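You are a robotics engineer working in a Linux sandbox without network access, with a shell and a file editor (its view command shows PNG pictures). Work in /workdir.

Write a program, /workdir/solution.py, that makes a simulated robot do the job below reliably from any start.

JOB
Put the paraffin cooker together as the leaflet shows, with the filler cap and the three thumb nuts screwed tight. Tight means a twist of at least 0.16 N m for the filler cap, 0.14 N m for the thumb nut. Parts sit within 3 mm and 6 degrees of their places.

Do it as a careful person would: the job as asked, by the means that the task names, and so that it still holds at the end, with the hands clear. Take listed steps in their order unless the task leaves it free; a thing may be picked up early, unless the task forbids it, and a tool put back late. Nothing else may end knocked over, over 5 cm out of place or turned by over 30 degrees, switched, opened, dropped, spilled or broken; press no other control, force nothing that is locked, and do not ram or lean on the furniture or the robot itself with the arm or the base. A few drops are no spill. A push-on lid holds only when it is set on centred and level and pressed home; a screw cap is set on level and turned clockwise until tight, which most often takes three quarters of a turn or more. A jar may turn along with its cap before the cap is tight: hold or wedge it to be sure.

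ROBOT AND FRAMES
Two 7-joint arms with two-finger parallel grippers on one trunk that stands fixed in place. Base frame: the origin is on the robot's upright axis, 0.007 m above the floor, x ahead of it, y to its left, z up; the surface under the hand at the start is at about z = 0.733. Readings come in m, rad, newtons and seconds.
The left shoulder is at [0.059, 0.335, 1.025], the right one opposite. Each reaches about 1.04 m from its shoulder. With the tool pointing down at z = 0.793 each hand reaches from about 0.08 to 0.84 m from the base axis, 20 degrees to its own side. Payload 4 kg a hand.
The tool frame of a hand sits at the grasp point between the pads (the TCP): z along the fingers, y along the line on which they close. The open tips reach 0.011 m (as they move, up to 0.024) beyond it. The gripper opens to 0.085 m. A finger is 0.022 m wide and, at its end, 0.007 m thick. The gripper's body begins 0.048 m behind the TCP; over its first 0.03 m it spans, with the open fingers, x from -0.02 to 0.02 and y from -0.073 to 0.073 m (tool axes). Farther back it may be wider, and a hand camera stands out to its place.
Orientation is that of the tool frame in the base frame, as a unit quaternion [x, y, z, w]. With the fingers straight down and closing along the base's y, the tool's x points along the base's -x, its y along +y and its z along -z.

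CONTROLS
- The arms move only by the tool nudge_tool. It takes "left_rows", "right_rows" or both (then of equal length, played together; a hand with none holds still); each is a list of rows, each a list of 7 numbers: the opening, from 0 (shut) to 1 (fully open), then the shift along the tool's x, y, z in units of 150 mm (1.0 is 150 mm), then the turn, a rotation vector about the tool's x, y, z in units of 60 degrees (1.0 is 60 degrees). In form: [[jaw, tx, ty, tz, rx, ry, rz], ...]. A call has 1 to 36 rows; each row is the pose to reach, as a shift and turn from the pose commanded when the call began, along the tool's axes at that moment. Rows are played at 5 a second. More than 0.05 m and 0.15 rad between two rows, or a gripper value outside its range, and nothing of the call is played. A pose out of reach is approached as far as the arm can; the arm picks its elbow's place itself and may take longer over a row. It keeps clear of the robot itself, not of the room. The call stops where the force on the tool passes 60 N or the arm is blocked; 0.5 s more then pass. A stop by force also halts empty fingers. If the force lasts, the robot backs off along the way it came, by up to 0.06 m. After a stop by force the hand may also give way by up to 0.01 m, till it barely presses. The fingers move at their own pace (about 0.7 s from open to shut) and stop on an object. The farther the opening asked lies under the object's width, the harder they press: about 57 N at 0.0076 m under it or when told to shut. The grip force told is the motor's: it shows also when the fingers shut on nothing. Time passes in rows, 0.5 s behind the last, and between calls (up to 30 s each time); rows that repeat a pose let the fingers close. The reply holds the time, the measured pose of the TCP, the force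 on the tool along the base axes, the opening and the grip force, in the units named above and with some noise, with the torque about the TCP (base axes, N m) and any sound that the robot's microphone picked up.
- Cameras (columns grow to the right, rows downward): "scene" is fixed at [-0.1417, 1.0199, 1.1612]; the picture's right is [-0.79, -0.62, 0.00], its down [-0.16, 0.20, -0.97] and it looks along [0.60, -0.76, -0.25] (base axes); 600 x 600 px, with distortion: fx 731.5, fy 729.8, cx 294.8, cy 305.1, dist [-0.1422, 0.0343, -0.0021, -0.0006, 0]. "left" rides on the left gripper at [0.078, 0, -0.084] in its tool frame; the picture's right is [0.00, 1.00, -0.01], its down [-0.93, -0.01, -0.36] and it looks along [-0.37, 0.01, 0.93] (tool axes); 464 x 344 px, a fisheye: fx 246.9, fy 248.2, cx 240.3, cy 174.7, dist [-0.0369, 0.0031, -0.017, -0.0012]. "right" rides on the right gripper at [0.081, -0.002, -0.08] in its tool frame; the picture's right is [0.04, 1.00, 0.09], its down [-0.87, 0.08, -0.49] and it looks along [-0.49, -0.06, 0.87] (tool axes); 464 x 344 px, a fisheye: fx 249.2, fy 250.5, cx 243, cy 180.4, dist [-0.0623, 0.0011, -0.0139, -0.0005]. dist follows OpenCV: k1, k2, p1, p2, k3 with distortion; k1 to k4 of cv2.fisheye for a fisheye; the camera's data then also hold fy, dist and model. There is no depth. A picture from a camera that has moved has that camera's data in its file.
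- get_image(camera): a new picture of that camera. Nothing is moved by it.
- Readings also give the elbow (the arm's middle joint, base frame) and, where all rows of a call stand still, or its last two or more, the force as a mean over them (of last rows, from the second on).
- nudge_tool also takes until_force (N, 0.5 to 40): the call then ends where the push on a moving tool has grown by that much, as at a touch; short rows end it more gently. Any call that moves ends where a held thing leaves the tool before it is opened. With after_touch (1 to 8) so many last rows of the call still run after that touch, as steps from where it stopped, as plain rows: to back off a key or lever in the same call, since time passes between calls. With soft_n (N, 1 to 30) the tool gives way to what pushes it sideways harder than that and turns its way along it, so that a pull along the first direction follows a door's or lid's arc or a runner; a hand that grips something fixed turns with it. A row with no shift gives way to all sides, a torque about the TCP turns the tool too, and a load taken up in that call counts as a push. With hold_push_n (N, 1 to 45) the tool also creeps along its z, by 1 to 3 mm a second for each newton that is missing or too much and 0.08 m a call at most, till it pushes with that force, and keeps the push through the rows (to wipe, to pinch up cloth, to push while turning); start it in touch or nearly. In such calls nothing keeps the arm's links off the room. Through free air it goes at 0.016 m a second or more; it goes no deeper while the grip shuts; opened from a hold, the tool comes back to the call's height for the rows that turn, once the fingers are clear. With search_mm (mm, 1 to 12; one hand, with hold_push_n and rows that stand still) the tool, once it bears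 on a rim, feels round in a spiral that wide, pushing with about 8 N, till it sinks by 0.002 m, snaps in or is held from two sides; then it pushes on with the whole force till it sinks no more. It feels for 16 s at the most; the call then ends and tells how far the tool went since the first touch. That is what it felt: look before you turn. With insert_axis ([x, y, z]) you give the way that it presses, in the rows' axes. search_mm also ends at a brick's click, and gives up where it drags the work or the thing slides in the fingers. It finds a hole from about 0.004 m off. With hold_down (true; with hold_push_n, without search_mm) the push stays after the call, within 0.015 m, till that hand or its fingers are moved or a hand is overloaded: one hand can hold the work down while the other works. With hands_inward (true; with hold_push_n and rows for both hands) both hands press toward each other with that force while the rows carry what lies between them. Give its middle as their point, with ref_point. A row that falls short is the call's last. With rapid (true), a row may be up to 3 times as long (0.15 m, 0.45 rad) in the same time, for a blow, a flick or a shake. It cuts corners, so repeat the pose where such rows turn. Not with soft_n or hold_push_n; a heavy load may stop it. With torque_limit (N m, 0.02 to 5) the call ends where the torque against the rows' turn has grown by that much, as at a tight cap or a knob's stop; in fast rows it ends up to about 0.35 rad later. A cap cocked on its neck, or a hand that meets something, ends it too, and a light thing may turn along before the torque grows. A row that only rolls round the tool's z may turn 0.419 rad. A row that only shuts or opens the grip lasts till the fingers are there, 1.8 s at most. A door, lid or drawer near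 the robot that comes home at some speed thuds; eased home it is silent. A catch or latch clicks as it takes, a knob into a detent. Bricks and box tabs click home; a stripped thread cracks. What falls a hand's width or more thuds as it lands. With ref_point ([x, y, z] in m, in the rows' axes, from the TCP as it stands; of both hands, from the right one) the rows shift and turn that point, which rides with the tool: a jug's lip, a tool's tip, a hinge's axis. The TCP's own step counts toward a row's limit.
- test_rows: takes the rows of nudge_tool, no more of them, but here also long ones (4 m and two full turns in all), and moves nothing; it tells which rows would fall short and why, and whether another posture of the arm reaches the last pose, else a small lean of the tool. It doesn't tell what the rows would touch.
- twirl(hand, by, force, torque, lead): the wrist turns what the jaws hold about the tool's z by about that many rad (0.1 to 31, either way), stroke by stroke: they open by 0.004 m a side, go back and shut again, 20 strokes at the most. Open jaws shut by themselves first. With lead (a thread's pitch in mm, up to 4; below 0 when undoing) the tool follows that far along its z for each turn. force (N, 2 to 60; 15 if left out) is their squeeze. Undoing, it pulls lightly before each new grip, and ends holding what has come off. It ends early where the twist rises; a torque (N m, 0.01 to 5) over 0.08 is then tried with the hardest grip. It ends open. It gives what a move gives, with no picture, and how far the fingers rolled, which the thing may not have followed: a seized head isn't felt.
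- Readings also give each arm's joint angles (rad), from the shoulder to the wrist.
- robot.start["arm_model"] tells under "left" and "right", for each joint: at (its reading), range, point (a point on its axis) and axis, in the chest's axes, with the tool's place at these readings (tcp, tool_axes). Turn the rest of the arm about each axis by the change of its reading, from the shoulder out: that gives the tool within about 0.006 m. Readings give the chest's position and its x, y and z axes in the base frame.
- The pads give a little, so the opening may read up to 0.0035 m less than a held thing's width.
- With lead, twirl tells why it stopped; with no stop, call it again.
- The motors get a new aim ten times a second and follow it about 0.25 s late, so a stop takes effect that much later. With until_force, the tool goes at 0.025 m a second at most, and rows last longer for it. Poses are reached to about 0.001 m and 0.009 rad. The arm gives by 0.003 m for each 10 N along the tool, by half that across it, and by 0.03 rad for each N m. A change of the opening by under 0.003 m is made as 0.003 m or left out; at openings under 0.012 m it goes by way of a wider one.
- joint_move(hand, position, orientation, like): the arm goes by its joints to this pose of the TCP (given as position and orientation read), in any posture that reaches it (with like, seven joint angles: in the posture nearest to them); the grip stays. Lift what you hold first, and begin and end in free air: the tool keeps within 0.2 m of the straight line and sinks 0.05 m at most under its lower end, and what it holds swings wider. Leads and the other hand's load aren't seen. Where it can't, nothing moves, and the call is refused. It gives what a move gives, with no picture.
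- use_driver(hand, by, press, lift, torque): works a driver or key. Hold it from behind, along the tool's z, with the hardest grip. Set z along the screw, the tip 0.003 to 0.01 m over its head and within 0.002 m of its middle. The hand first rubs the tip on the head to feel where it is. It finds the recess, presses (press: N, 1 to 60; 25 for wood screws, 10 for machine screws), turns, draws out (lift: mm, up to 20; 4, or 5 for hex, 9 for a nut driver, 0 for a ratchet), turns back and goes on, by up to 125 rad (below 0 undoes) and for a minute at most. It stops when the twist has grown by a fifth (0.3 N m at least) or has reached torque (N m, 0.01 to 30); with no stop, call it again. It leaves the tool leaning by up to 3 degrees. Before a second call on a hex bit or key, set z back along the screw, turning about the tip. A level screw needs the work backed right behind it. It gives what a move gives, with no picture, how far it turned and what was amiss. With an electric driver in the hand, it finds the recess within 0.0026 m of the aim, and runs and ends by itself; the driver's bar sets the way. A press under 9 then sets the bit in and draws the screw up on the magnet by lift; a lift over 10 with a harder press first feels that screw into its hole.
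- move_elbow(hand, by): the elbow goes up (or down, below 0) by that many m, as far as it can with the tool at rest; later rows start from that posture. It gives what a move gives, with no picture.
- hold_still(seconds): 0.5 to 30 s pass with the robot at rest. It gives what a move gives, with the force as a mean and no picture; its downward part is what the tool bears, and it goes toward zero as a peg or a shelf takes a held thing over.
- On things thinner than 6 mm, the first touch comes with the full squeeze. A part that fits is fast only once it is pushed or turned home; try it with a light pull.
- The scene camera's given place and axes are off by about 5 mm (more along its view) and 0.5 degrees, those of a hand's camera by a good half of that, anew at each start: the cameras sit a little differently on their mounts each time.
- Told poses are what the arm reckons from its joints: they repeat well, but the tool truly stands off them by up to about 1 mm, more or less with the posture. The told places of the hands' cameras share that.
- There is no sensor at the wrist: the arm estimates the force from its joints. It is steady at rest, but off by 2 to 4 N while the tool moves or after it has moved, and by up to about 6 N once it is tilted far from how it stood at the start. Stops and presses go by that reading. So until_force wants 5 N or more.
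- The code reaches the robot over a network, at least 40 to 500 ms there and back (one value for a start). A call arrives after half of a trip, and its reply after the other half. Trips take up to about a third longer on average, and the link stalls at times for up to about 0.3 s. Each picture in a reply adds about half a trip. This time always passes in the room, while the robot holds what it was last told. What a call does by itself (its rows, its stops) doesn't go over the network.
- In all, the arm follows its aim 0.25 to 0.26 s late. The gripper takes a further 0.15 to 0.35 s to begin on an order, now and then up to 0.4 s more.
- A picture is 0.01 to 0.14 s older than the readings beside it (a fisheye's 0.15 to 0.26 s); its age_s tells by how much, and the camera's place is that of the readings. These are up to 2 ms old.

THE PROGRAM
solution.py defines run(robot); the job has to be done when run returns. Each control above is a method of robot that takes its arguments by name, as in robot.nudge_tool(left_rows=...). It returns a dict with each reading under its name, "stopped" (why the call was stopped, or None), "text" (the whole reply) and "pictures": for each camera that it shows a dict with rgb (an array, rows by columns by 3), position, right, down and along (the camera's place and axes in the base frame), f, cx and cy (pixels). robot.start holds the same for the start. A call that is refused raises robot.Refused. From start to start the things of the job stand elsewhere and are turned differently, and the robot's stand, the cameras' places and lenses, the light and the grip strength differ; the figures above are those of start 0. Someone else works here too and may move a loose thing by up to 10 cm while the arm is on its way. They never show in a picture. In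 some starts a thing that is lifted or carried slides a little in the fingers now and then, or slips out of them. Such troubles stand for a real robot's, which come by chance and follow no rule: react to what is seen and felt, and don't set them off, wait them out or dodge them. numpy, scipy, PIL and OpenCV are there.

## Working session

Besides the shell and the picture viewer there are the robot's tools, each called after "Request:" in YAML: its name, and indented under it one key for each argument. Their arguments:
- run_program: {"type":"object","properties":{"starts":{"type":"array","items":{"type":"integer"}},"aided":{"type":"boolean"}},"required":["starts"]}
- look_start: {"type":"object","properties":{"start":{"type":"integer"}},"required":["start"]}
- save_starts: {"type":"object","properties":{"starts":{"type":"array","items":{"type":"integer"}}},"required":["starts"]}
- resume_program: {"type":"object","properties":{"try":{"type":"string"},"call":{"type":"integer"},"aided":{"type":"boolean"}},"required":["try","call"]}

Start 0 reads:
clock: 0.0
left_position: [0.4685, 0.2759, 1.0127]
left_orientation: [0.0, 1.0, 0.001, 0.001]
left_ft_force: [0.0, 0.0, 0.0]
left_ft_torque: [0.0, 0.0, 0.0]
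left_opening: 0.0851
left_grip_force: 0.1
left_joint angles: [-0.257, 0.325, -0.52, 1.625, 0.171, 1.236, 2.843]
left_elbow: [0.1859, 0.369, 1.4248]
right_position: [0.5318, -0.1136, 0.9982]
right_orientation: [0.002, 1.0, 0.002, 0.001]
right_ft_force: [0.0, 0.0, 0.0]
right_ft_torque: [0.0, 0.0, 0.0]
right_opening: 0.0851
right_grip_force: 0.1
right_joint angles: [0.108, 0.602, -0.576, 1.278, 0.319, 1.349, 2.466]
right_elbow: [0.295, -0.3108, 1.374]
chest position: [-0.0001, -0.0, 1.0249]
chest axes: [[1.0, -0.0002, 0.0], [0.0002, 1.0, 0.0], [0.0, 0.0, 1.0]]
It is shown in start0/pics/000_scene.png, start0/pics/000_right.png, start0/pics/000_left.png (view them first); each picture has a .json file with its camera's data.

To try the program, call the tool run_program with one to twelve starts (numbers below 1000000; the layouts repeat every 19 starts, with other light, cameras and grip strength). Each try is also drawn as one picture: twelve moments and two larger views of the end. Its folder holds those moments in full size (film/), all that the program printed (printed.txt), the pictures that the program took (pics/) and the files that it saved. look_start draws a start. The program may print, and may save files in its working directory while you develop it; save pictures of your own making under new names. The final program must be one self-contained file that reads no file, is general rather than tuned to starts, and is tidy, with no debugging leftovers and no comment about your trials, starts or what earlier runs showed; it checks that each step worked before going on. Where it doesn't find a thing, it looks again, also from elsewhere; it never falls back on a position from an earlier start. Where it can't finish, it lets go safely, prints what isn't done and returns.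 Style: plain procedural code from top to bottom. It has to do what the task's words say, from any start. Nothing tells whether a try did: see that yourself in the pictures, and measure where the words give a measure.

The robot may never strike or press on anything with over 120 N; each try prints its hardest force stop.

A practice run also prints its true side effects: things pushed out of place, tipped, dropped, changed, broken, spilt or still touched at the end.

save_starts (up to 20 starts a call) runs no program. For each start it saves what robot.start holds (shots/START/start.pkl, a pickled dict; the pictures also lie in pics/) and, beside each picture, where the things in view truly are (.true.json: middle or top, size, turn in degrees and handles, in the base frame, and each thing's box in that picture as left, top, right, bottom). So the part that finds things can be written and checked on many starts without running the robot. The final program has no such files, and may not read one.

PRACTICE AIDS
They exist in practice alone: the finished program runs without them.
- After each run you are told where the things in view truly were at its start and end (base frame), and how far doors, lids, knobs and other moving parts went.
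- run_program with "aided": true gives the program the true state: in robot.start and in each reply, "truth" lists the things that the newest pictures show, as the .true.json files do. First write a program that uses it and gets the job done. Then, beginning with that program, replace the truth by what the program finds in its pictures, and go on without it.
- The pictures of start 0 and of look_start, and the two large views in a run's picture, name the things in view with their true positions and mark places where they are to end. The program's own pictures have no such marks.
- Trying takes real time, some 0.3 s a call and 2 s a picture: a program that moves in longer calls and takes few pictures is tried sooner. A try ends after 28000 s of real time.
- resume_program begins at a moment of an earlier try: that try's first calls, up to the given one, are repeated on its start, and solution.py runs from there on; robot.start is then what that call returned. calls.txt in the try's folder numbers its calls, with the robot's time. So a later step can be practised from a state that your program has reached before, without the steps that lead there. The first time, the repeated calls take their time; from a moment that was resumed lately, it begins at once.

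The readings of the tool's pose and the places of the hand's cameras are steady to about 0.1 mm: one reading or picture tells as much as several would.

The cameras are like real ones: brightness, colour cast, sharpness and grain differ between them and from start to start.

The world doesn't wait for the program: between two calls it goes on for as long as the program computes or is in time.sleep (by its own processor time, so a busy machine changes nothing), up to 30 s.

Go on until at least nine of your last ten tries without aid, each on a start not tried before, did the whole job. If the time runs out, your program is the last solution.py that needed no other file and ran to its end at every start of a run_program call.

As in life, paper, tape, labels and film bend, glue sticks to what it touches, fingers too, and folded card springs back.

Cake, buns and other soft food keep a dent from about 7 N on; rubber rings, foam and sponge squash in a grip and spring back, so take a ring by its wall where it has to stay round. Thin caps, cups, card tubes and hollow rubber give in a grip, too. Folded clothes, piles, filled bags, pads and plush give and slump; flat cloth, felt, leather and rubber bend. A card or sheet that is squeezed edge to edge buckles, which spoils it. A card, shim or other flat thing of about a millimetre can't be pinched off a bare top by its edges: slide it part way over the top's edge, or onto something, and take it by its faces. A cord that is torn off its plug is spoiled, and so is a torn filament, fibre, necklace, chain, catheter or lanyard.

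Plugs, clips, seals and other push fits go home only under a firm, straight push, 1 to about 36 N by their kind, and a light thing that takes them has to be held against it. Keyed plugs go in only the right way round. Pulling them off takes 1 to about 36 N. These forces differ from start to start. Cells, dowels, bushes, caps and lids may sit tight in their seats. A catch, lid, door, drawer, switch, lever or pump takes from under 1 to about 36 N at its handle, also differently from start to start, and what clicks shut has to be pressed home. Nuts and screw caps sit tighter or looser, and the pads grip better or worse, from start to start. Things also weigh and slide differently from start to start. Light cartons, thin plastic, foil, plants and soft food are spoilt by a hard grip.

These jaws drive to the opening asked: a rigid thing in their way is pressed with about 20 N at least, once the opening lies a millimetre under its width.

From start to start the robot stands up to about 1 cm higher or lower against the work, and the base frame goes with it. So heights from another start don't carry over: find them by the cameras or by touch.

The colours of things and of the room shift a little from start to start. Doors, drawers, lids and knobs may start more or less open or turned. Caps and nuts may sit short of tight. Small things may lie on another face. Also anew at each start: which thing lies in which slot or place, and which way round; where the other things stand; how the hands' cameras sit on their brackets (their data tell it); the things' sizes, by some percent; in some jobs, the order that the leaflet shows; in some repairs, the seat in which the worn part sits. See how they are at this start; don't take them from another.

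```bash
cd /workdir && ls -laR . | head -50 && cat start0/pics/*.json; nproc; free -g
```

```text
.:
total 16
drwxr-xr-x  4 agent agent 4096 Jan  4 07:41 .
drwxr-xr-x 22 root  root  4096 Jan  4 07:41 ..
drwxr-xr-x  2 agent agent 4096 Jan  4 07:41 pics
drwxr-xr-x  3 agent agent 4096 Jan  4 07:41 start0

./pics:
total 8
drwxr-xr-x 2 agent agent 4096 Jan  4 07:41 .
drwxr-xr-x 4 agent agent 4096 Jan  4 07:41 ..

./start0:
total 12
drwxr-xr-x 3 agent agent 4096 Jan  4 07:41 .
drwxr-xr-x 4 agent agent 4096 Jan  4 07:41 ..
drwxr-xr-x 2 agent agent 4096 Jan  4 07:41 pics

./start0/pics:
total 1064
drwxr-xr-x 2 agent agent   4096 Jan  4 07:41 .
drwxr-xr-x 3 agent agent   4096 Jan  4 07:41 ..
-rw-r--r-- 1 agent agent    276 Jan  1  1970 000_left.json
-rw-r--r-- 1 agent agent 257107 Jan  1  1970 000_left.png
-rw-r--r-- 1 agent agent    278 Jan  1  1970 000_right.json
-rw-r--r-- 1 agent agent 269164 Jan  1  1970 000_right.png
-rw-r--r-- 1 agent agent    279 Jan  1  1970 000_scene.json
-rw-r--r-- 1 agent agent 540427 Jan  1  1970 000_scene.png
{"position": [0.3898, 0.2759, 1.0976], "right": [-0.0011, 0.9999, 0.0173], "down": [0.9301, -0.0053, 0.3674], "along": [0.3675, 0.0166, -0.9299], "f": 246.9, "cx": 240.3, "cy": 174.7, "fy": 248.2, "dist": [-0.0369, 0.0031, -0.017, -0.0012], "model": "fisheye", "age_s": 0.217}{"position": [0.4495, -0.1157, 1.0787], "right": [-0.0324, 0.9957, -0.0871], "down": [0.8694, 0.071, 0.4891], "along": [0.4931, -0.0598, -0.8679], "f": 249.2, "cx": 243.0, "cy": 180.4, "fy": 250.5, "dist": [-0.0623, 0.0011, -0.0139, -0.0005], "model": "fisheye", "age_s": 0.199}{"position": [-0.1417, 1.0199, 1.1612], "right": [-0.785, -0.6195, 0.0], "down": [-0.1559, 0.1975, -0.9678], "along": [0.5996, -0.7597, -0.2516], "f": 731.5, "cx": 294.8, "cy": 305.1, "fy": 729.8, "dist":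 [-0.1422, 0.0343, -0.0021, -0.0006, 0], "model": "radial", "age_s": 0.114}2
               total        used        free      shared  buff/cache   available
Mem:               3           0           3           0           0           3
Swap:              0           0           0
```

View /workdir/start0/pics/000_scene.png

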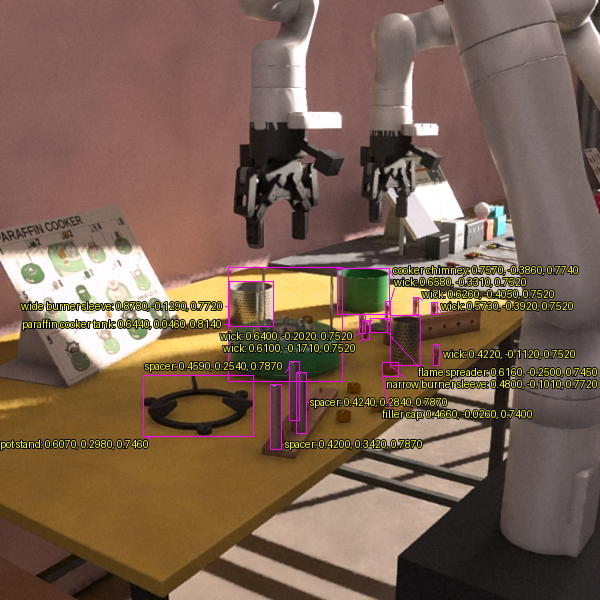

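View /workdir/start0/pics/000_right.png

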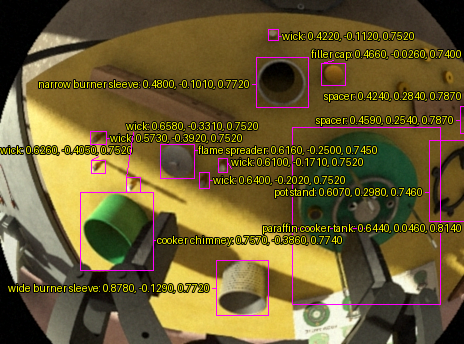

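View /workdir/start0/pics/000_left.png

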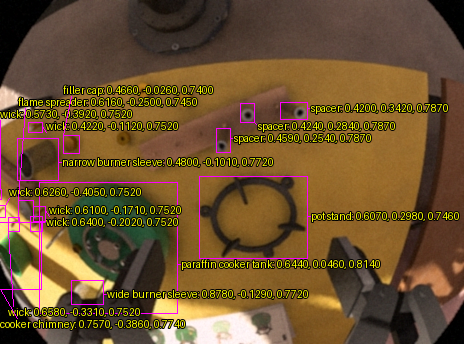

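Request:
save_starts:
  starts: [0,1,2,3,4,5,6,7,8,9,10,11,12,13,14,15,16,17,18]

```text
shots/0: start.pkl, pics/000_scene.true.json, pics/000_right.true.json, pics/000_left.true.json
shots/1: start.pkl, pics/000_scene.true.json, pics/000_right.true.json, pics/000_left.true.json
shots/2: start.pkl, pics/000_scene.true.json, pics/000_right.true.json, pics/000_left.true.json
shots/3: start.pkl, pics/000_scene.true.json, pics/000_right.true.json, pics/000_left.true.json
shots/4: start.pkl, pics/000_scene.true.json, pics/000_right.true.json, pics/000_left.true.json
shots/5: start.pkl, pics/000_scene.true.json, pics/000_right.true.json, pics/000_left.true.json
shots/6: start.pkl, pics/000_scene.true.json, pics/000_right.true.json, pics/000_left.true.json
shots/7: start.pkl, pics/000_scene.true.json, pics/000_right.true.json, pics/000_left.true.json
shots/8: start.pkl, pics/000_scene.true.json, pics/000_right.true.json, pics/000_left.true.json
shots/9: start.pkl, pics/000_scene.true.json, pics/000_right.true.json, pics/000_left.true.json
shots/10: start.pkl, pics/000_scene.true.json, pics/000_right.true.json, pics/000_left.true.json
shots/11: start.pkl, pics/000_scene.true.json, pics/000_right.true.json, pics/000_left.true.json
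shots/12: start.pkl, pics/000_scene.true.json, pics/000_right.true.json, pics/000_left.true.json
shots/13: start.pkl, pics/000_scene.true.json, pics/000_right.true.json, pics/000_left.true.json
shots/14: start.pkl, pics/000_scene.true.json, pics/000_right.true.json, pics/000_left.true.json
shots/15: start.pkl, pics/000_scene.true.json, pics/000_right.true.json, pics/000_left.true.json
shots/16: start.pkl, pics/000_scene.true.json, pics/000_right.true.json, pics/000_left.true.json
shots/17: start.pkl, pics/000_scene.true.json, pics/000_right.true.json, pics/000_left.true.json
shots/18: start.pkl, pics/000_scene.true.json, pics/000_right.true.json, pics/000_left.true.json
```

Request:
look_start:
  start: 1

```text
clock: 0.0
left_position: [0.4457, 0.1129, 1.114]
left_orientation: [0.0, 1.0, 0.0, 0.0]
left_ft_force: [0.0, 0.0, 0.0]
left_ft_torque: [0.0, 0.0, 0.0]
left_opening: 0.085
left_grip_force: 0.1
left_joint angles: [0.147, 0.361, -0.564, 1.253, 0.19, 1.58, 2.463]
left_elbow: [0.2049, 0.3149, 1.4201]
right_position: [0.4022, -0.2244, 1.1129]
right_orientation: [0.001, 1.0, 0.001, 0.001]
right_ft_force: [0.0, 0.0, 0.0]
right_ft_torque: [0.0, 0.0, 0.0]
right_opening: 0.085
right_grip_force: 0.1
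right_joint angles: [2.313, -0.475, 1.466, 1.56, 0.473, 1.625, 2.309]
right_elbow: [0.194, -0.4599, 1.402]
chest position: [0.0001, 0.0001, 1.0249]
chest axes: [[1.0, 0.0, 0.0], [0.0, 1.0, 0.0], [0.0, 0.0, 1.0]]
pictures: runs/002_start1/pics/000_scene.png, runs/002_start1/pics/000_right.png, runs/002_start1/pics/000_left.png
```

```bash
cd /workdir && ls -R shots/0 runs; cat shots/0/pics/000_scene.true.json; echo; python3 -c "
import pickle
d=pickle.load(open('shots/0/start.pkl','rb'))
for k,v in d.items():
    if k=='pictures':
        for c,p in v.items(): print(c,{a:(b.shape if a=='rgb' else b) for a,b in p.items()})
    else: print(k,repr(v))
"; python3 -c "import cv2,scipy,numpy,sys;print(cv2.__version__,scipy.__version__,numpy.__version__,sys.version)"; pip list 2>/dev/null; which gcc g++ cc
```

```text
runs:
002_start1

runs/002_start1:
pics

runs/002_start1/pics:
000_left.json
000_left.png
000_right.json
000_right.png
000_scene.json
000_scene.png

shots/0:
pics
start.pkl

shots/0/pics:
000_left.json
000_left.png
000_left.true.json
000_right.json
000_right.png
000_right.true.json
000_scene.json
000_scene.png
000_scene.true.json
{"time_s": 0.0, "things": [{"name": "paraffin cooker tank", "centre": [0.644, 0.046, 0.814], "size": [0.203, 0.203, 0.163], "yaw": 7.0, "tilt": 0, "foot_top_z": [0.733, 0.896], "box": [228, 267, 342, 381]}, {"name": "wick", "centre": [0.64, -0.202, 0.752], "size": [0.012, 0.012, 0.039], "yaw": -90.0, "tilt": 0, "foot_top_z": [0.733, 0.772], "box": [359, 314, 365, 333]}, {"name": "wick", "centre": [0.626, -0.405, 0.752], "size": [0.012, 0.012, 0.039], "yaw": 96.0, "tilt": 0, "foot_top_z": [0.733, 0.772], "box": [413, 297, 418, 314]}, {"name": "wick", "centre": [0.573, -0.392, 0.752], "size": [0.012, 0.012, 0.039], "yaw": -31.0, "tilt": 0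, "foot_top_z": [0.733, 0.772], "box": [431, 302, 437, 314]}, {"name": "wick", "centre": [0.61, -0.171, 0.752], "size": [0.012, 0.012, 0.039], "yaw": -165.0, "tilt": 0, "foot_top_z": [0.733, 0.772], "box": [362, 320, 369, 339]}, {"name": "wick", "centre": [0.422, -0.112, 0.752], "size": [0.012, 0.012, 0.039], "yaw": 111.0, "tilt": 0, "foot_top_z": [0.733, 0.772], "box": [433, 344, 439, 365]}, {"name": "wick", "centre": [0.658, -0.331, 0.752], "size": [0.012, 0.012, 0.039], "yaw": 21.0, "tilt": 0, "foot_top_z": [0.733, 0.772], "box": [385, 301, 390, 319]}, {"name": "narrow burner sleeve", "centre": [0.48, -0.101, 0.772], "size": [0.051, 0.051, 0.078], "yaw": -88.0, "tilt": 0, "foot_top_z": [0.733, 0.812], "box": [390, 315, 420, 365]}, {"name": "wide burner sleeve", "centre": [0.878, -0.129, 0.772], "size": [0.094, 0.094, 0.078], "yaw": 108.0, "tilt": 0, "foot_top_z": [0.733, 0.812], "box": [229, 281, 273, 326]}, {"name": "cooker chimney", "centre": [0.757, -0.386, 0.774], "size": [0.118, 0.118, 0.081], "yaw": -166.0, "tilt": 0, "foot_top_z": [0.733, 0.814], "box": [337, 268, 389, 314]}, {"name": "flame spreader", "centre": [0.616, -0.25, 0.745], "size": [0.057, 0.057, 0.024], "yaw": -117.0, "tilt": 0, "foot_top_z": [0.733, 0.757], "box": [370, 318, 387, 332]}, {"name": "pot stand", "centre": [0.607, 0.298, 0.746], "size": [0.164, 0.181, 0.027], "yaw": 171.0, "tilt": 0, "foot_top_z": [0.733, 0.76], "box": [143, 375, 253, 436]}, {"name": "spacer", "centre": [0.42, 0.342, 0.787], "size": [0.013, 0.013, 0.085], "yaw": -1.0, "tilt": 0, "foot_top_z": [0.744, 0.829], "box": [270, 384, 281, 449]}, {"name": "spacer", "centre": [0.424, 0.284, 0.787], "size": [0.013, 0.013, 0.085], "yaw": 26.0, "tilt": 0, "foot_top_z": [0.744, 0.829], "box": [296, 372, 306, 433]}, {"name": "spacer",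 "centre": [0.459, 0.254, 0.787], "size": [0.013, 0.013, 0.085], "yaw": 61.0, "tilt": 0, "foot_top_z": [0.744, 0.829], "box": [289, 361, 299, 420]}, {"name": "filler cap", "centre": [0.466, -0.026, 0.74], "size": [0.027, 0.027, 0.015], "yaw": -142.0, "tilt": 0, "foot_top_z": [0.733, 0.748], "box": [382, 362, 398, 376]}]}
stopped None
text 'clock: 0.0\nleft_position: [0.4685, 0.2759, 1.0127]\nleft_orientation: [0.0, 1.0, 0.001, 0.001]\nleft_ft_force: [0.0, 0.0, 0.0]\nleft_ft_torque: [0.0, 0.0, 0.0]\nleft_opening: 0.0851\nleft_grip_force: 0.1\nleft_joint angles: [-0.257, 0.325, -0.52, 1.625, 0.171, 1.236, 2.843]\nleft_elbow: [0.1859, 0.369, 1.4248]\nright_position: [0.5318, -0.1136, 0.9982]\nright_orientation: [0.002, 1.0, 0.002, 0.001]\nright_ft_force: [0.0, 0.0, 0.0]\nright_ft_torque: [0.0, 0.0, 0.0]\nright_opening: 0.0851\nright_grip_force: 0.1\nright_joint angles: [0.108, 0.602, -0.576, 1.278, 0.319, 1.349, 2.466]\nright_elbow: [0.295, -0.3108, 1.374]\nchest position: [-0.0001, -0.0, 1.0249]\nchest axes: [[1.0, -0.0002, 0.0], [0.0002, 1.0, 0.0], [0.0, 0.0, 1.0]]'
clock 0.0
left_position [0.4685, 0.2759, 1.0127]
left_orientation [0.0, 1.0, 0.001, 0.001]
left_ft_force [0.0, 0.0, 0.0]
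left_ft_torque [0.0, 0.0, 0.0]
left_opening 0.0851
left_grip_force 0.1
left_joint angles [-0.257, 0.325, -0.52, 1.625, 0.171, 1.236, 2.843]
left_elbow [0.1859, 0.369, 1.4248]
right_position [0.5318, -0.1136, 0.9982]
right_orientation [0.002, 1.0, 0.002, 0.001]
right_ft_force [0.0, 0.0, 0.0]
right_ft_torque [0.0, 0.0, 0.0]
right_opening 0.0851
right_grip_force 0.1
right_joint angles [0.108, 0.602, -0.576, 1.278, 0.319, 1.349, 2.466]
right_elbow [0.295, -0.3108, 1.374]
chest position [-0.0001, -0.0, 1.0249]
chest axes [[1.0, -0.0002, 0.0], [0.0002, 1.0, 0.0], [0.0, 0.0, 1.0]]
scene {'position': array([-0.1417,  1.0199,  1.1612]), 'right': array([-0.785 , -0.6195,  0.    ]), 'down': array([-0.1559,  0.1975, -0.9678]), 'along': array([ 0.5996, -0.7597, -0.2516]), 'f': 731.5, 'cx': 294.8, 'cy': 305.1, 'fy': 729.8, 'dist': array([-0.1422,  0.0343, -0.0021, -0.0006,  0.    ]), 'model': 'radial', 'age_s': 0.114, 'rgb': (600, 600, 3)}
right {'position': array([ 0.4495, -0.1157,  1.0787]), 'right': array([-0.0324,  0.9957, -0.0871]), 'down': array([0.8694, 0.071 , 0.4891]), 'along': array([ 0.4931, -0.0598, -0.8679]), 'f': 249.2, 'cx': 243.0, 'cy': 180.4, 'fy': 250.5, 'dist': array([-0.0623,  0.0011, -0.0139, -0.0005]), 'model': 'fisheye', 'age_s': 0.199, 'rgb': (344, 464, 3)}
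left {'position': array([0.3898, 0.2759, 1.0976]), 'right': array([-0.0011,  0.9999,  0.0173]), 'down': array([ 0.9301, -0.0053,  0.3674]), 'along': array([ 0.3675,  0.0166, -0.9299]), 'f': 246.9, 'cx': 240.3, 'cy': 174.7, 'fy': 248.2, 'dist': array([-0.0369,  0.0031, -0.017 , -0.0012]), 'model': 'fisheye', 'age_s': 0.217, 'rgb': (344, 464, 3)}
arm_model {'left': {'at': [-0.25569, 0.32533, -0.52063, 1.62543, 0.17087, 1.23482, 2.84349], 'range': [[-3.05433, 3.05433], [-2.19911, 2.19911], [-3.05433, 3.05433], [0.03491, 2.53073], [-3.05433, 3.05433], [-2.04204, 2.04204], [-3.05433, 3.05433]], 'point': [[0.06, 0.33, -0.1284], [0.0586, 0.3352, 0.0], [0.1221, 0.3584, 0.1993], [0.1856, 0.3693, 0.3997], [0.3723, 0.3054, 0.3322], [0.4679, 0.2758, 0.2974], [0.4681, 0.2759, 0.13]], 'axis': [[0.0, 0.0, -1.0], [-0.2529, 0.9675, 0.0], [0.3092, 0.0808, 0.9476], [0.2366, 0.9585, -0.159], [0.9028, -0.2773, -0.3286], [0.2942, 0.9558, 0.0016], [0.0015, 0.0012, -1.0]], 'slides': [False, False, False, False, False, False, False], 'tcp': [0.4683, 0.276, -0.0121], 'tool_axes': [[-1.0, 0.0005, -0.0015], [0.0005, 1.0, 0.0012], [0.0015, 0.0012, -1.0]]}, 'right': {'at': [0.10804, 0.60161, -0.57613, 1.27758, 0.31974, 1.34896, 2.46685], 'range': [[-3.05433, 3.05433], [-2.19911, 2.19911], [-3.05433, 3.05433], [0.03491, 2.53073], [-3.05433, 3.05433], [-2.04204, 2.04204], [-3.05433, 3.05433]], 'point': [[0.06, -0.33, -0.1284], [0.0606, -0.3353, 0.0], [0.1796, -0.3288, 0.1734], [0.2946, -0.311, 0.3488], [0.4505, -0.1793, 0.3058], [0.5314, -0.1149, 0.2829], [0.5316, -0.1141, 0.1154]], 'axis': [[0.0, 0.0, 1.0], [-0.1079, 0.9942, 0.0], [-0.5627, -0.0611, -0.8244], [-0.537, 0.7852, 0.3083], [-0.7644, -0.6075, 0.216], [-0.6219, 0.7831, 0.0016], [-0.0022, -0.0037, 1.0]], 'slides': [False, False, False, False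, False, False, False], 'tcp': [0.5319, -0.1136, -0.0266], 'tool_axes': [[-1.0, 0.0036, -0.0022], [0.0036, 1.0, 0.0037], [0.0022, 0.0037, -1.0]]}}
4.12.0 1.16.1 2.3.5 3.13.15 (main, Aug  5 2026, 12:25:43) [GCC 15.3.0]which: no gcc in (/usr/local/sbin:/usr/local/bin:/usr/sbin:/usr/bin:/sbin:/bin)
which: no g++ in (/usr/local/sbin:/usr/local/bin:/usr/sbin:/usr/bin:/sbin:/bin)
which: no cc in (/usr/local/sbin:/usr/local/bin:/usr/sbin:/usr/bin:/sbin:/bin)
```

View /workdir/runs/002_start1/pics/000_scene.png

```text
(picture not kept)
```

```bash
cd /workdir && mkdir -p dev v && cat > dev/mont.py <<'E'
import pickle,cv2,numpy as np,json
for g,rng in enumerate([range(0,6),range(6,12),range(12,19)]):
    ims=[]
    for s in rng:
        im=cv2.imread(f'shots/{s}/pics/000_scene.png')
        cv2.putText(im,str(s),(10,30),0,1,(0,255,255),2)
        ims.append(im)
    while len(ims)%3: ims.append(ims[0]*0)
    cv2.imwrite(f'v/m{g}.png',np.vstack([np.hstack(ims[i:i+3]) for i in range(0,len(ims),3)]))
for s in range(19):
    th={}
    for c in ['scene','left','right']:
        for t in json.load(open(f'shots/{s}/pics/000_{c}.true.json'))['things']:
            th[(t['name'],tuple(t['centre']))]=t
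    d=pickle.load(open(f'shots/{s}/start.pkl','rb'))
    print('== start',s,d['left_position'],d['right_position'],d['pictures']['scene']['position'],d['chest position'])
    for k in sorted(th):
        t=th[k]
        print('  ',t['name'][:14],t['centre'][:2],t['size'],t['yaw'],t['tilt'] or '',t['foot_top_z'],{a:b for a,b in t.items() if a not in('name','centre','size','yaw','tilt','foot_top_z','box')} or '')
E
python3 dev/mont.py > v/truth.txt; head -72 v/truth.txt; grep == v/truth.txt
```

```text
== start 0 [0.4685, 0.2759, 1.0127] [0.5318, -0.1136, 0.9982] [-0.1417  1.0199  1.1612] [-0.0001, -0.0, 1.0249]
   cooker chimney [0.757, -0.386] [0.118, 0.118, 0.081] -166.0  [0.733, 0.814] 
   filler cap [0.466, -0.026] [0.027, 0.027, 0.015] -142.0  [0.733, 0.748] 
   flame spreader [0.616, -0.25] [0.057, 0.057, 0.024] -117.0  [0.733, 0.757] 
   narrow burner  [0.48, -0.101] [0.051, 0.051, 0.078] -88.0  [0.733, 0.812] 
   paraffin cooke [0.644, 0.046] [0.203, 0.203, 0.163] 7.0  [0.733, 0.896] 
   pot stand [0.607, 0.298] [0.164, 0.181, 0.027] 171.0  [0.733, 0.76] 
   spacer [0.42, 0.342] [0.013, 0.013, 0.085] -1.0  [0.744, 0.829] 
   spacer [0.424, 0.284] [0.013, 0.013, 0.085] 26.0  [0.744, 0.829] 
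   spacer [0.459, 0.254] [0.013, 0.013, 0.085] 61.0  [0.744, 0.829] 
   wick [0.422, -0.112] [0.012, 0.012, 0.039] 111.0  [0.733, 0.772] 
   wick [0.573, -0.392] [0.012, 0.012, 0.039] -31.0  [0.733, 0.772] 
   wick [0.61, -0.171] [0.012, 0.012, 0.039] -165.0  [0.733, 0.772] 
   wick [0.626, -0.405] [0.012, 0.012, 0.039] 96.0  [0.733, 0.772] 
   wick [0.64, -0.202] [0.012, 0.012, 0.039] -90.0  [0.733, 0.772] 
   wick [0.658, -0.331] [0.012, 0.012, 0.039] 21.0  [0.733, 0.772] 
   wide burner sl [0.878, -0.129] [0.094, 0.094, 0.078] 108.0  [0.733, 0.812] 
== start 1 [0.4457, 0.1129, 1.114] [0.4022, -0.2244, 1.1129] [0.1614 0.7039 1.4973] [0.0001, 0.0001, 1.0249]
   cooker chimney [0.706, -0.343] [0.125, 0.125, 0.086] 88.0  [0.749, 0.835] 
   filler cap [0.643, -0.452] [0.029, 0.029, 0.016] 58.0  [0.749, 0.765] 
   flame spreader [0.461, -0.392] [0.061, 0.061, 0.025] 23.0  [0.749, 0.775] 
   narrow burner  [0.459, -0.298] [0.054, 0.054, 0.083] -68.0  [0.749, 0.833] 
   paraffin cooke [0.543, -0.066] [0.215, 0.215, 0.172] 163.0  [0.749, 0.922] 
   pot stand [0.698, 0.188] [0.173, 0.191, 0.028] 153.0  [0.749, 0.778] 
   spacer [0.362, 0.194] [0.014, 0.014, 0.09] 125.0  [0.761, 0.851] 
   spacer [0.363, 0.235] [0.014, 0.014, 0.09] 63.0  [0.761, 0.851] 
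   spacer [0.374, 0.149] [0.014, 0.014, 0.09] -169.0  [0.761, 0.851] 
   wick [0.298, -0.198] [0.013, 0.013, 0.041] -21.0  [0.749, 0.79] 
   wick [0.306, -0.111] [0.013, 0.013, 0.041] 169.0  [0.749, 0.79] 
   wick [0.38, -0.145] [0.013, 0.013, 0.041] 2.0  [0.749, 0.79] 
   wick [0.459, -0.517] [0.013, 0.013, 0.041] 67.0  [0.749, 0.79] 
   wick [0.506, -0.567] [0.013, 0.013, 0.041] -135.0  [0.749, 0.79] 
   wick [0.544, -0.349] [0.013, 0.013, 0.041] 155.0  [0.749, 0.79] 
   wide burner sl [0.629, -0.561] [0.1, 0.1, 0.083] -24.0  [0.749, 0.833] 
== start 2 [0.5135, 0.1776, 1.0444] [0.4134, -0.2008, 1.0859] [ 0.4389 -0.8273  1.4634] [-0.0001, -0.0001, 1.0247]
   cooker chimney [0.774, -0.191] [0.122, 0.122, 0.084] 64.0  [0.747, 0.832] 
   filler cap [0.387, -0.423] [0.028, 0.028, 0.015] 20.0  [0.747, 0.763] 
   flame spreader [0.651, -0.35] [0.059, 0.059, 0.025] -4.0  [0.747, 0.772] 
   narrow burner  [0.758, -0.327] [0.053, 0.053, 0.082] 155.0  [0.747, 0.829] 
   paraffin cooke [0.567, -0.024] [0.211, 0.211, 0.169] -118.0  [0.747, 0.916] 
   pot stand [0.679, 0.405] [0.17, 0.188, 0.028] -73.0  [0.747, 0.775] 
   spacer [0.508, 0.264] [0.013, 0.013, 0.088] -68.0  [0.759, 0.847] 
   spacer [0.537, 0.33] [0.013, 0.013, 0.088] -76.0  [0.759, 0.847] 
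   spacer [0.542, 0.282] [0.013, 0.013, 0.088] 82.0  [0.759, 0.847] 
   wick [0.339, -0.359] [0.012, 0.012, 0.04] 96.0  [0.747, 0.787] 
   wick [0.342, -0.272] [0.012, 0.012, 0.04] -107.0  [0.747, 0.787] 
   wick [0.362, -0.193] [0.012, 0.012, 0.04] -116.0  [0.747, 0.787] 
   wick [0.37, -0.136] [0.012, 0.012, 0.04] 109.0  [0.747, 0.787] 
   wick [0.484, -0.283] [0.012, 0.012, 0.04] -67.0  [0.747, 0.787] 
   wick [0.502, -0.163] [0.012, 0.012, 0.04] 9.0  [0.747, 0.787] 
   wide burner sl [0.57, -0.445] [0.098, 0.098, 0.082] 117.0  [0.747, 0.829] 
== start 3 [0.4102, 0.2073, 1.1011] [0.5169, -0.1672, 1.0155] [ 0.1512 -1.0537  1.7562] [0.0001, -0.0, 1.0247]
   cooker chimney [0.616, -0.522] [0.12, 0.12, 0.083] 108.0  [0.745, 0.828] 
   filler cap [0.582, -0.349] [0.028, 0.028, 0.015] 157.0  [0.745, 0.76] 
   flame spreader [0.51, -0.544] [0.058, 0.058, 0.024] -122.0  [0.745, 0.77] 
   narrow burner  [0.623, -0.267] [0.052, 0.052, 0.08] -167.0  [0.745, 0.825] 
   paraffin cooke [0.681, -0.063] [0.207, 0.207, 0.166] -110.0  [0.745, 0.911] 
   pot stand [0.8, 0.247] [0.166, 0.184, 0.027] -17.0  [0.745, 0.773] 
   spacer [0.536, 0.267] [0.013, 0.013, 0.086] 152.0  [0.757, 0.843] 
   spacer [0.547, 0.236] [0.013, 0.013, 0.086] -23.0  [0.757, 0.843] 
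   spacer [0.556, 0.287] [0.013, 0.013, 0.086] -123.0  [0.757, 0.843] 
   wick [0.416, -0.342] [0.012, 0.012, 0.039] 138.0  [0.745, 0.785] 
   wick [0.429, -0.576] [0.012, 0.012, 0.039] 4.0  [0.745, 0.785] 
   wick [0.476, -0.16] [0.012, 0.012, 0.039] 65.0  [0.745, 0.785] 
   wick [0.522, -0.352] [0.012, 0.012, 0.039] 16.0  [0.745, 0.785] 
   wick [0.523, -0.079] [0.012, 0.012, 0.039] 57.0  [0.745, 0.785] 
   wick [0.557, -0.245] [0.012, 0.012, 0.039] -58.0  [0.745, 0.785] 
   wide burner sl [0.829, -0.336] [0.096, 0.096, 0.08] 123.0  [0.745, 0.825] 
== start 4 [0.4672, 0.2778, 1.0504] [0.4285, -0.1667, 1.0562] [ 0.0348 -0.7708  1.1538] [-0.0, -0.0001, 1.0249]
   cooker chimney [0.826, -0.392] [0.124, 0.124, 0.086] -137.0  [0.731, 0.817] 
   filler cap [0.684, -0.162] [0.029, 0.029, 0.016] -59.0  [0.731, 0.747] 
   flame spreader [0.703, -0.357] [0.06, 0.06, 0.025] -143.0  [0.731, 0.757] 
== start 0 [0.4685, 0.2759, 1.0127] [0.5318, -0.1136, 0.9982] [-0.1417  1.0199  1.1612] [-0.0001, -0.0, 1.0249]
== start 1 [0.4457, 0.1129, 1.114] [0.4022, -0.2244, 1.1129] [0.1614 0.7039 1.4973] [0.0001, 0.0001, 1.0249]
== start 2 [0.5135, 0.1776, 1.0444] [0.4134, -0.2008, 1.0859] [ 0.4389 -0.8273  1.4634] [-0.0001, -0.0001, 1.0247]
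== start 3 [0.4102, 0.2073, 1.1011] [0.5169, -0.1672, 1.0155] [ 0.1512 -1.0537  1.7562] [0.0001, -0.0, 1.0247]
== start 4 [0.4672, 0.2778, 1.0504] [0.4285, -0.1667, 1.0562] [ 0.0348 -0.7708  1.1538] [-0.0, -0.0001, 1.0249]
== start 5 [0.4574, 0.3977, 1.0529] [0.4544, -0.0701, 1.0472] [0.0358 0.7598 1.4316] [0.0001, -0.0001, 1.0247]
== start 6 [0.4308, 0.1601, 1.1022] [0.4751, -0.2647, 1.0888] [ 0.1989 -0.7187  1.6125] [-0.0001, -0.0001, 1.0248]
== start 7 [0.4404, 0.133, 1.0693] [0.4667, -0.2788, 1.0418] [0.586  0.6668 1.5232] [0.0, -0.0001, 1.0248]
== start 8 [0.5433, 0.005, 1.0869] [0.4633, -0.5929, 1.0398] [ 0.2878 -0.1629  1.9228] [-0.0003, -0.0, 1.0249]
== start 9 [0.4376, 0.1387, 1.0794] [0.4559, -0.2965, 1.0967] [-0.1583  0.1906  1.6349] [-0.0001, -0.0001, 1.0248]
== start 10 [0.4658, 0.2812, 1.0701] [0.4414, -0.1288, 1.0773] [ 0.3166 -0.7079  1.4151] [-0.0001, -0.0, 1.0247]
== start 11 [0.4256, 0.3385, 1.091] [0.4563, -0.0603, 1.0125] [0.1695 0.8834 1.5464] [-0.0001, 0.0002, 1.0249]
== start 12 [0.474, 0.2665, 1.021] [0.4641, -0.5789, 1.0483] [ 0.8556 -0.7993  1.5676] [0.0001, -0.0001, 1.025]
== start 13 [0.5603, 0.4041, 1.005] [0.4451, -0.1155, 1.0623] [ 0.2222 -0.5299  1.6256] [0.0001, -0.0, 1.0248]
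== start 14 [0.4242, 0.3403, 1.0687] [0.3748, -0.0341, 1.0619] [ 0.2929 -0.6715  1.5772] [0.0001, 0.0001, 1.0247]
== start 15 [0.4405, 0.1307, 1.0787] [0.483, -0.2485, 1.0733] [0.2775 1.0745 1.6024] [-0.0, -0.0001, 1.0247]
== start 16 [0.5228, 0.148, 1.0211] [0.5128, -0.1816, 1.0167] [ 0.2696 -0.6503  1.5306] [-0.0, -0.0001, 1.0247]
== start 17 [0.4628, 0.2849, 1.0197] [0.3741, -0.0336, 1.0933] [ 0.1826 -0.9962  1.8534] [-0.0001, 0.0001, 1.0248]
== start 18 [0.4437, 0.4428, 1.0821] [0.4912, -0.5292, 1.0647] [0.0499 0.91   1.4899] [-0.0001, 0.0001, 1.0247]
```

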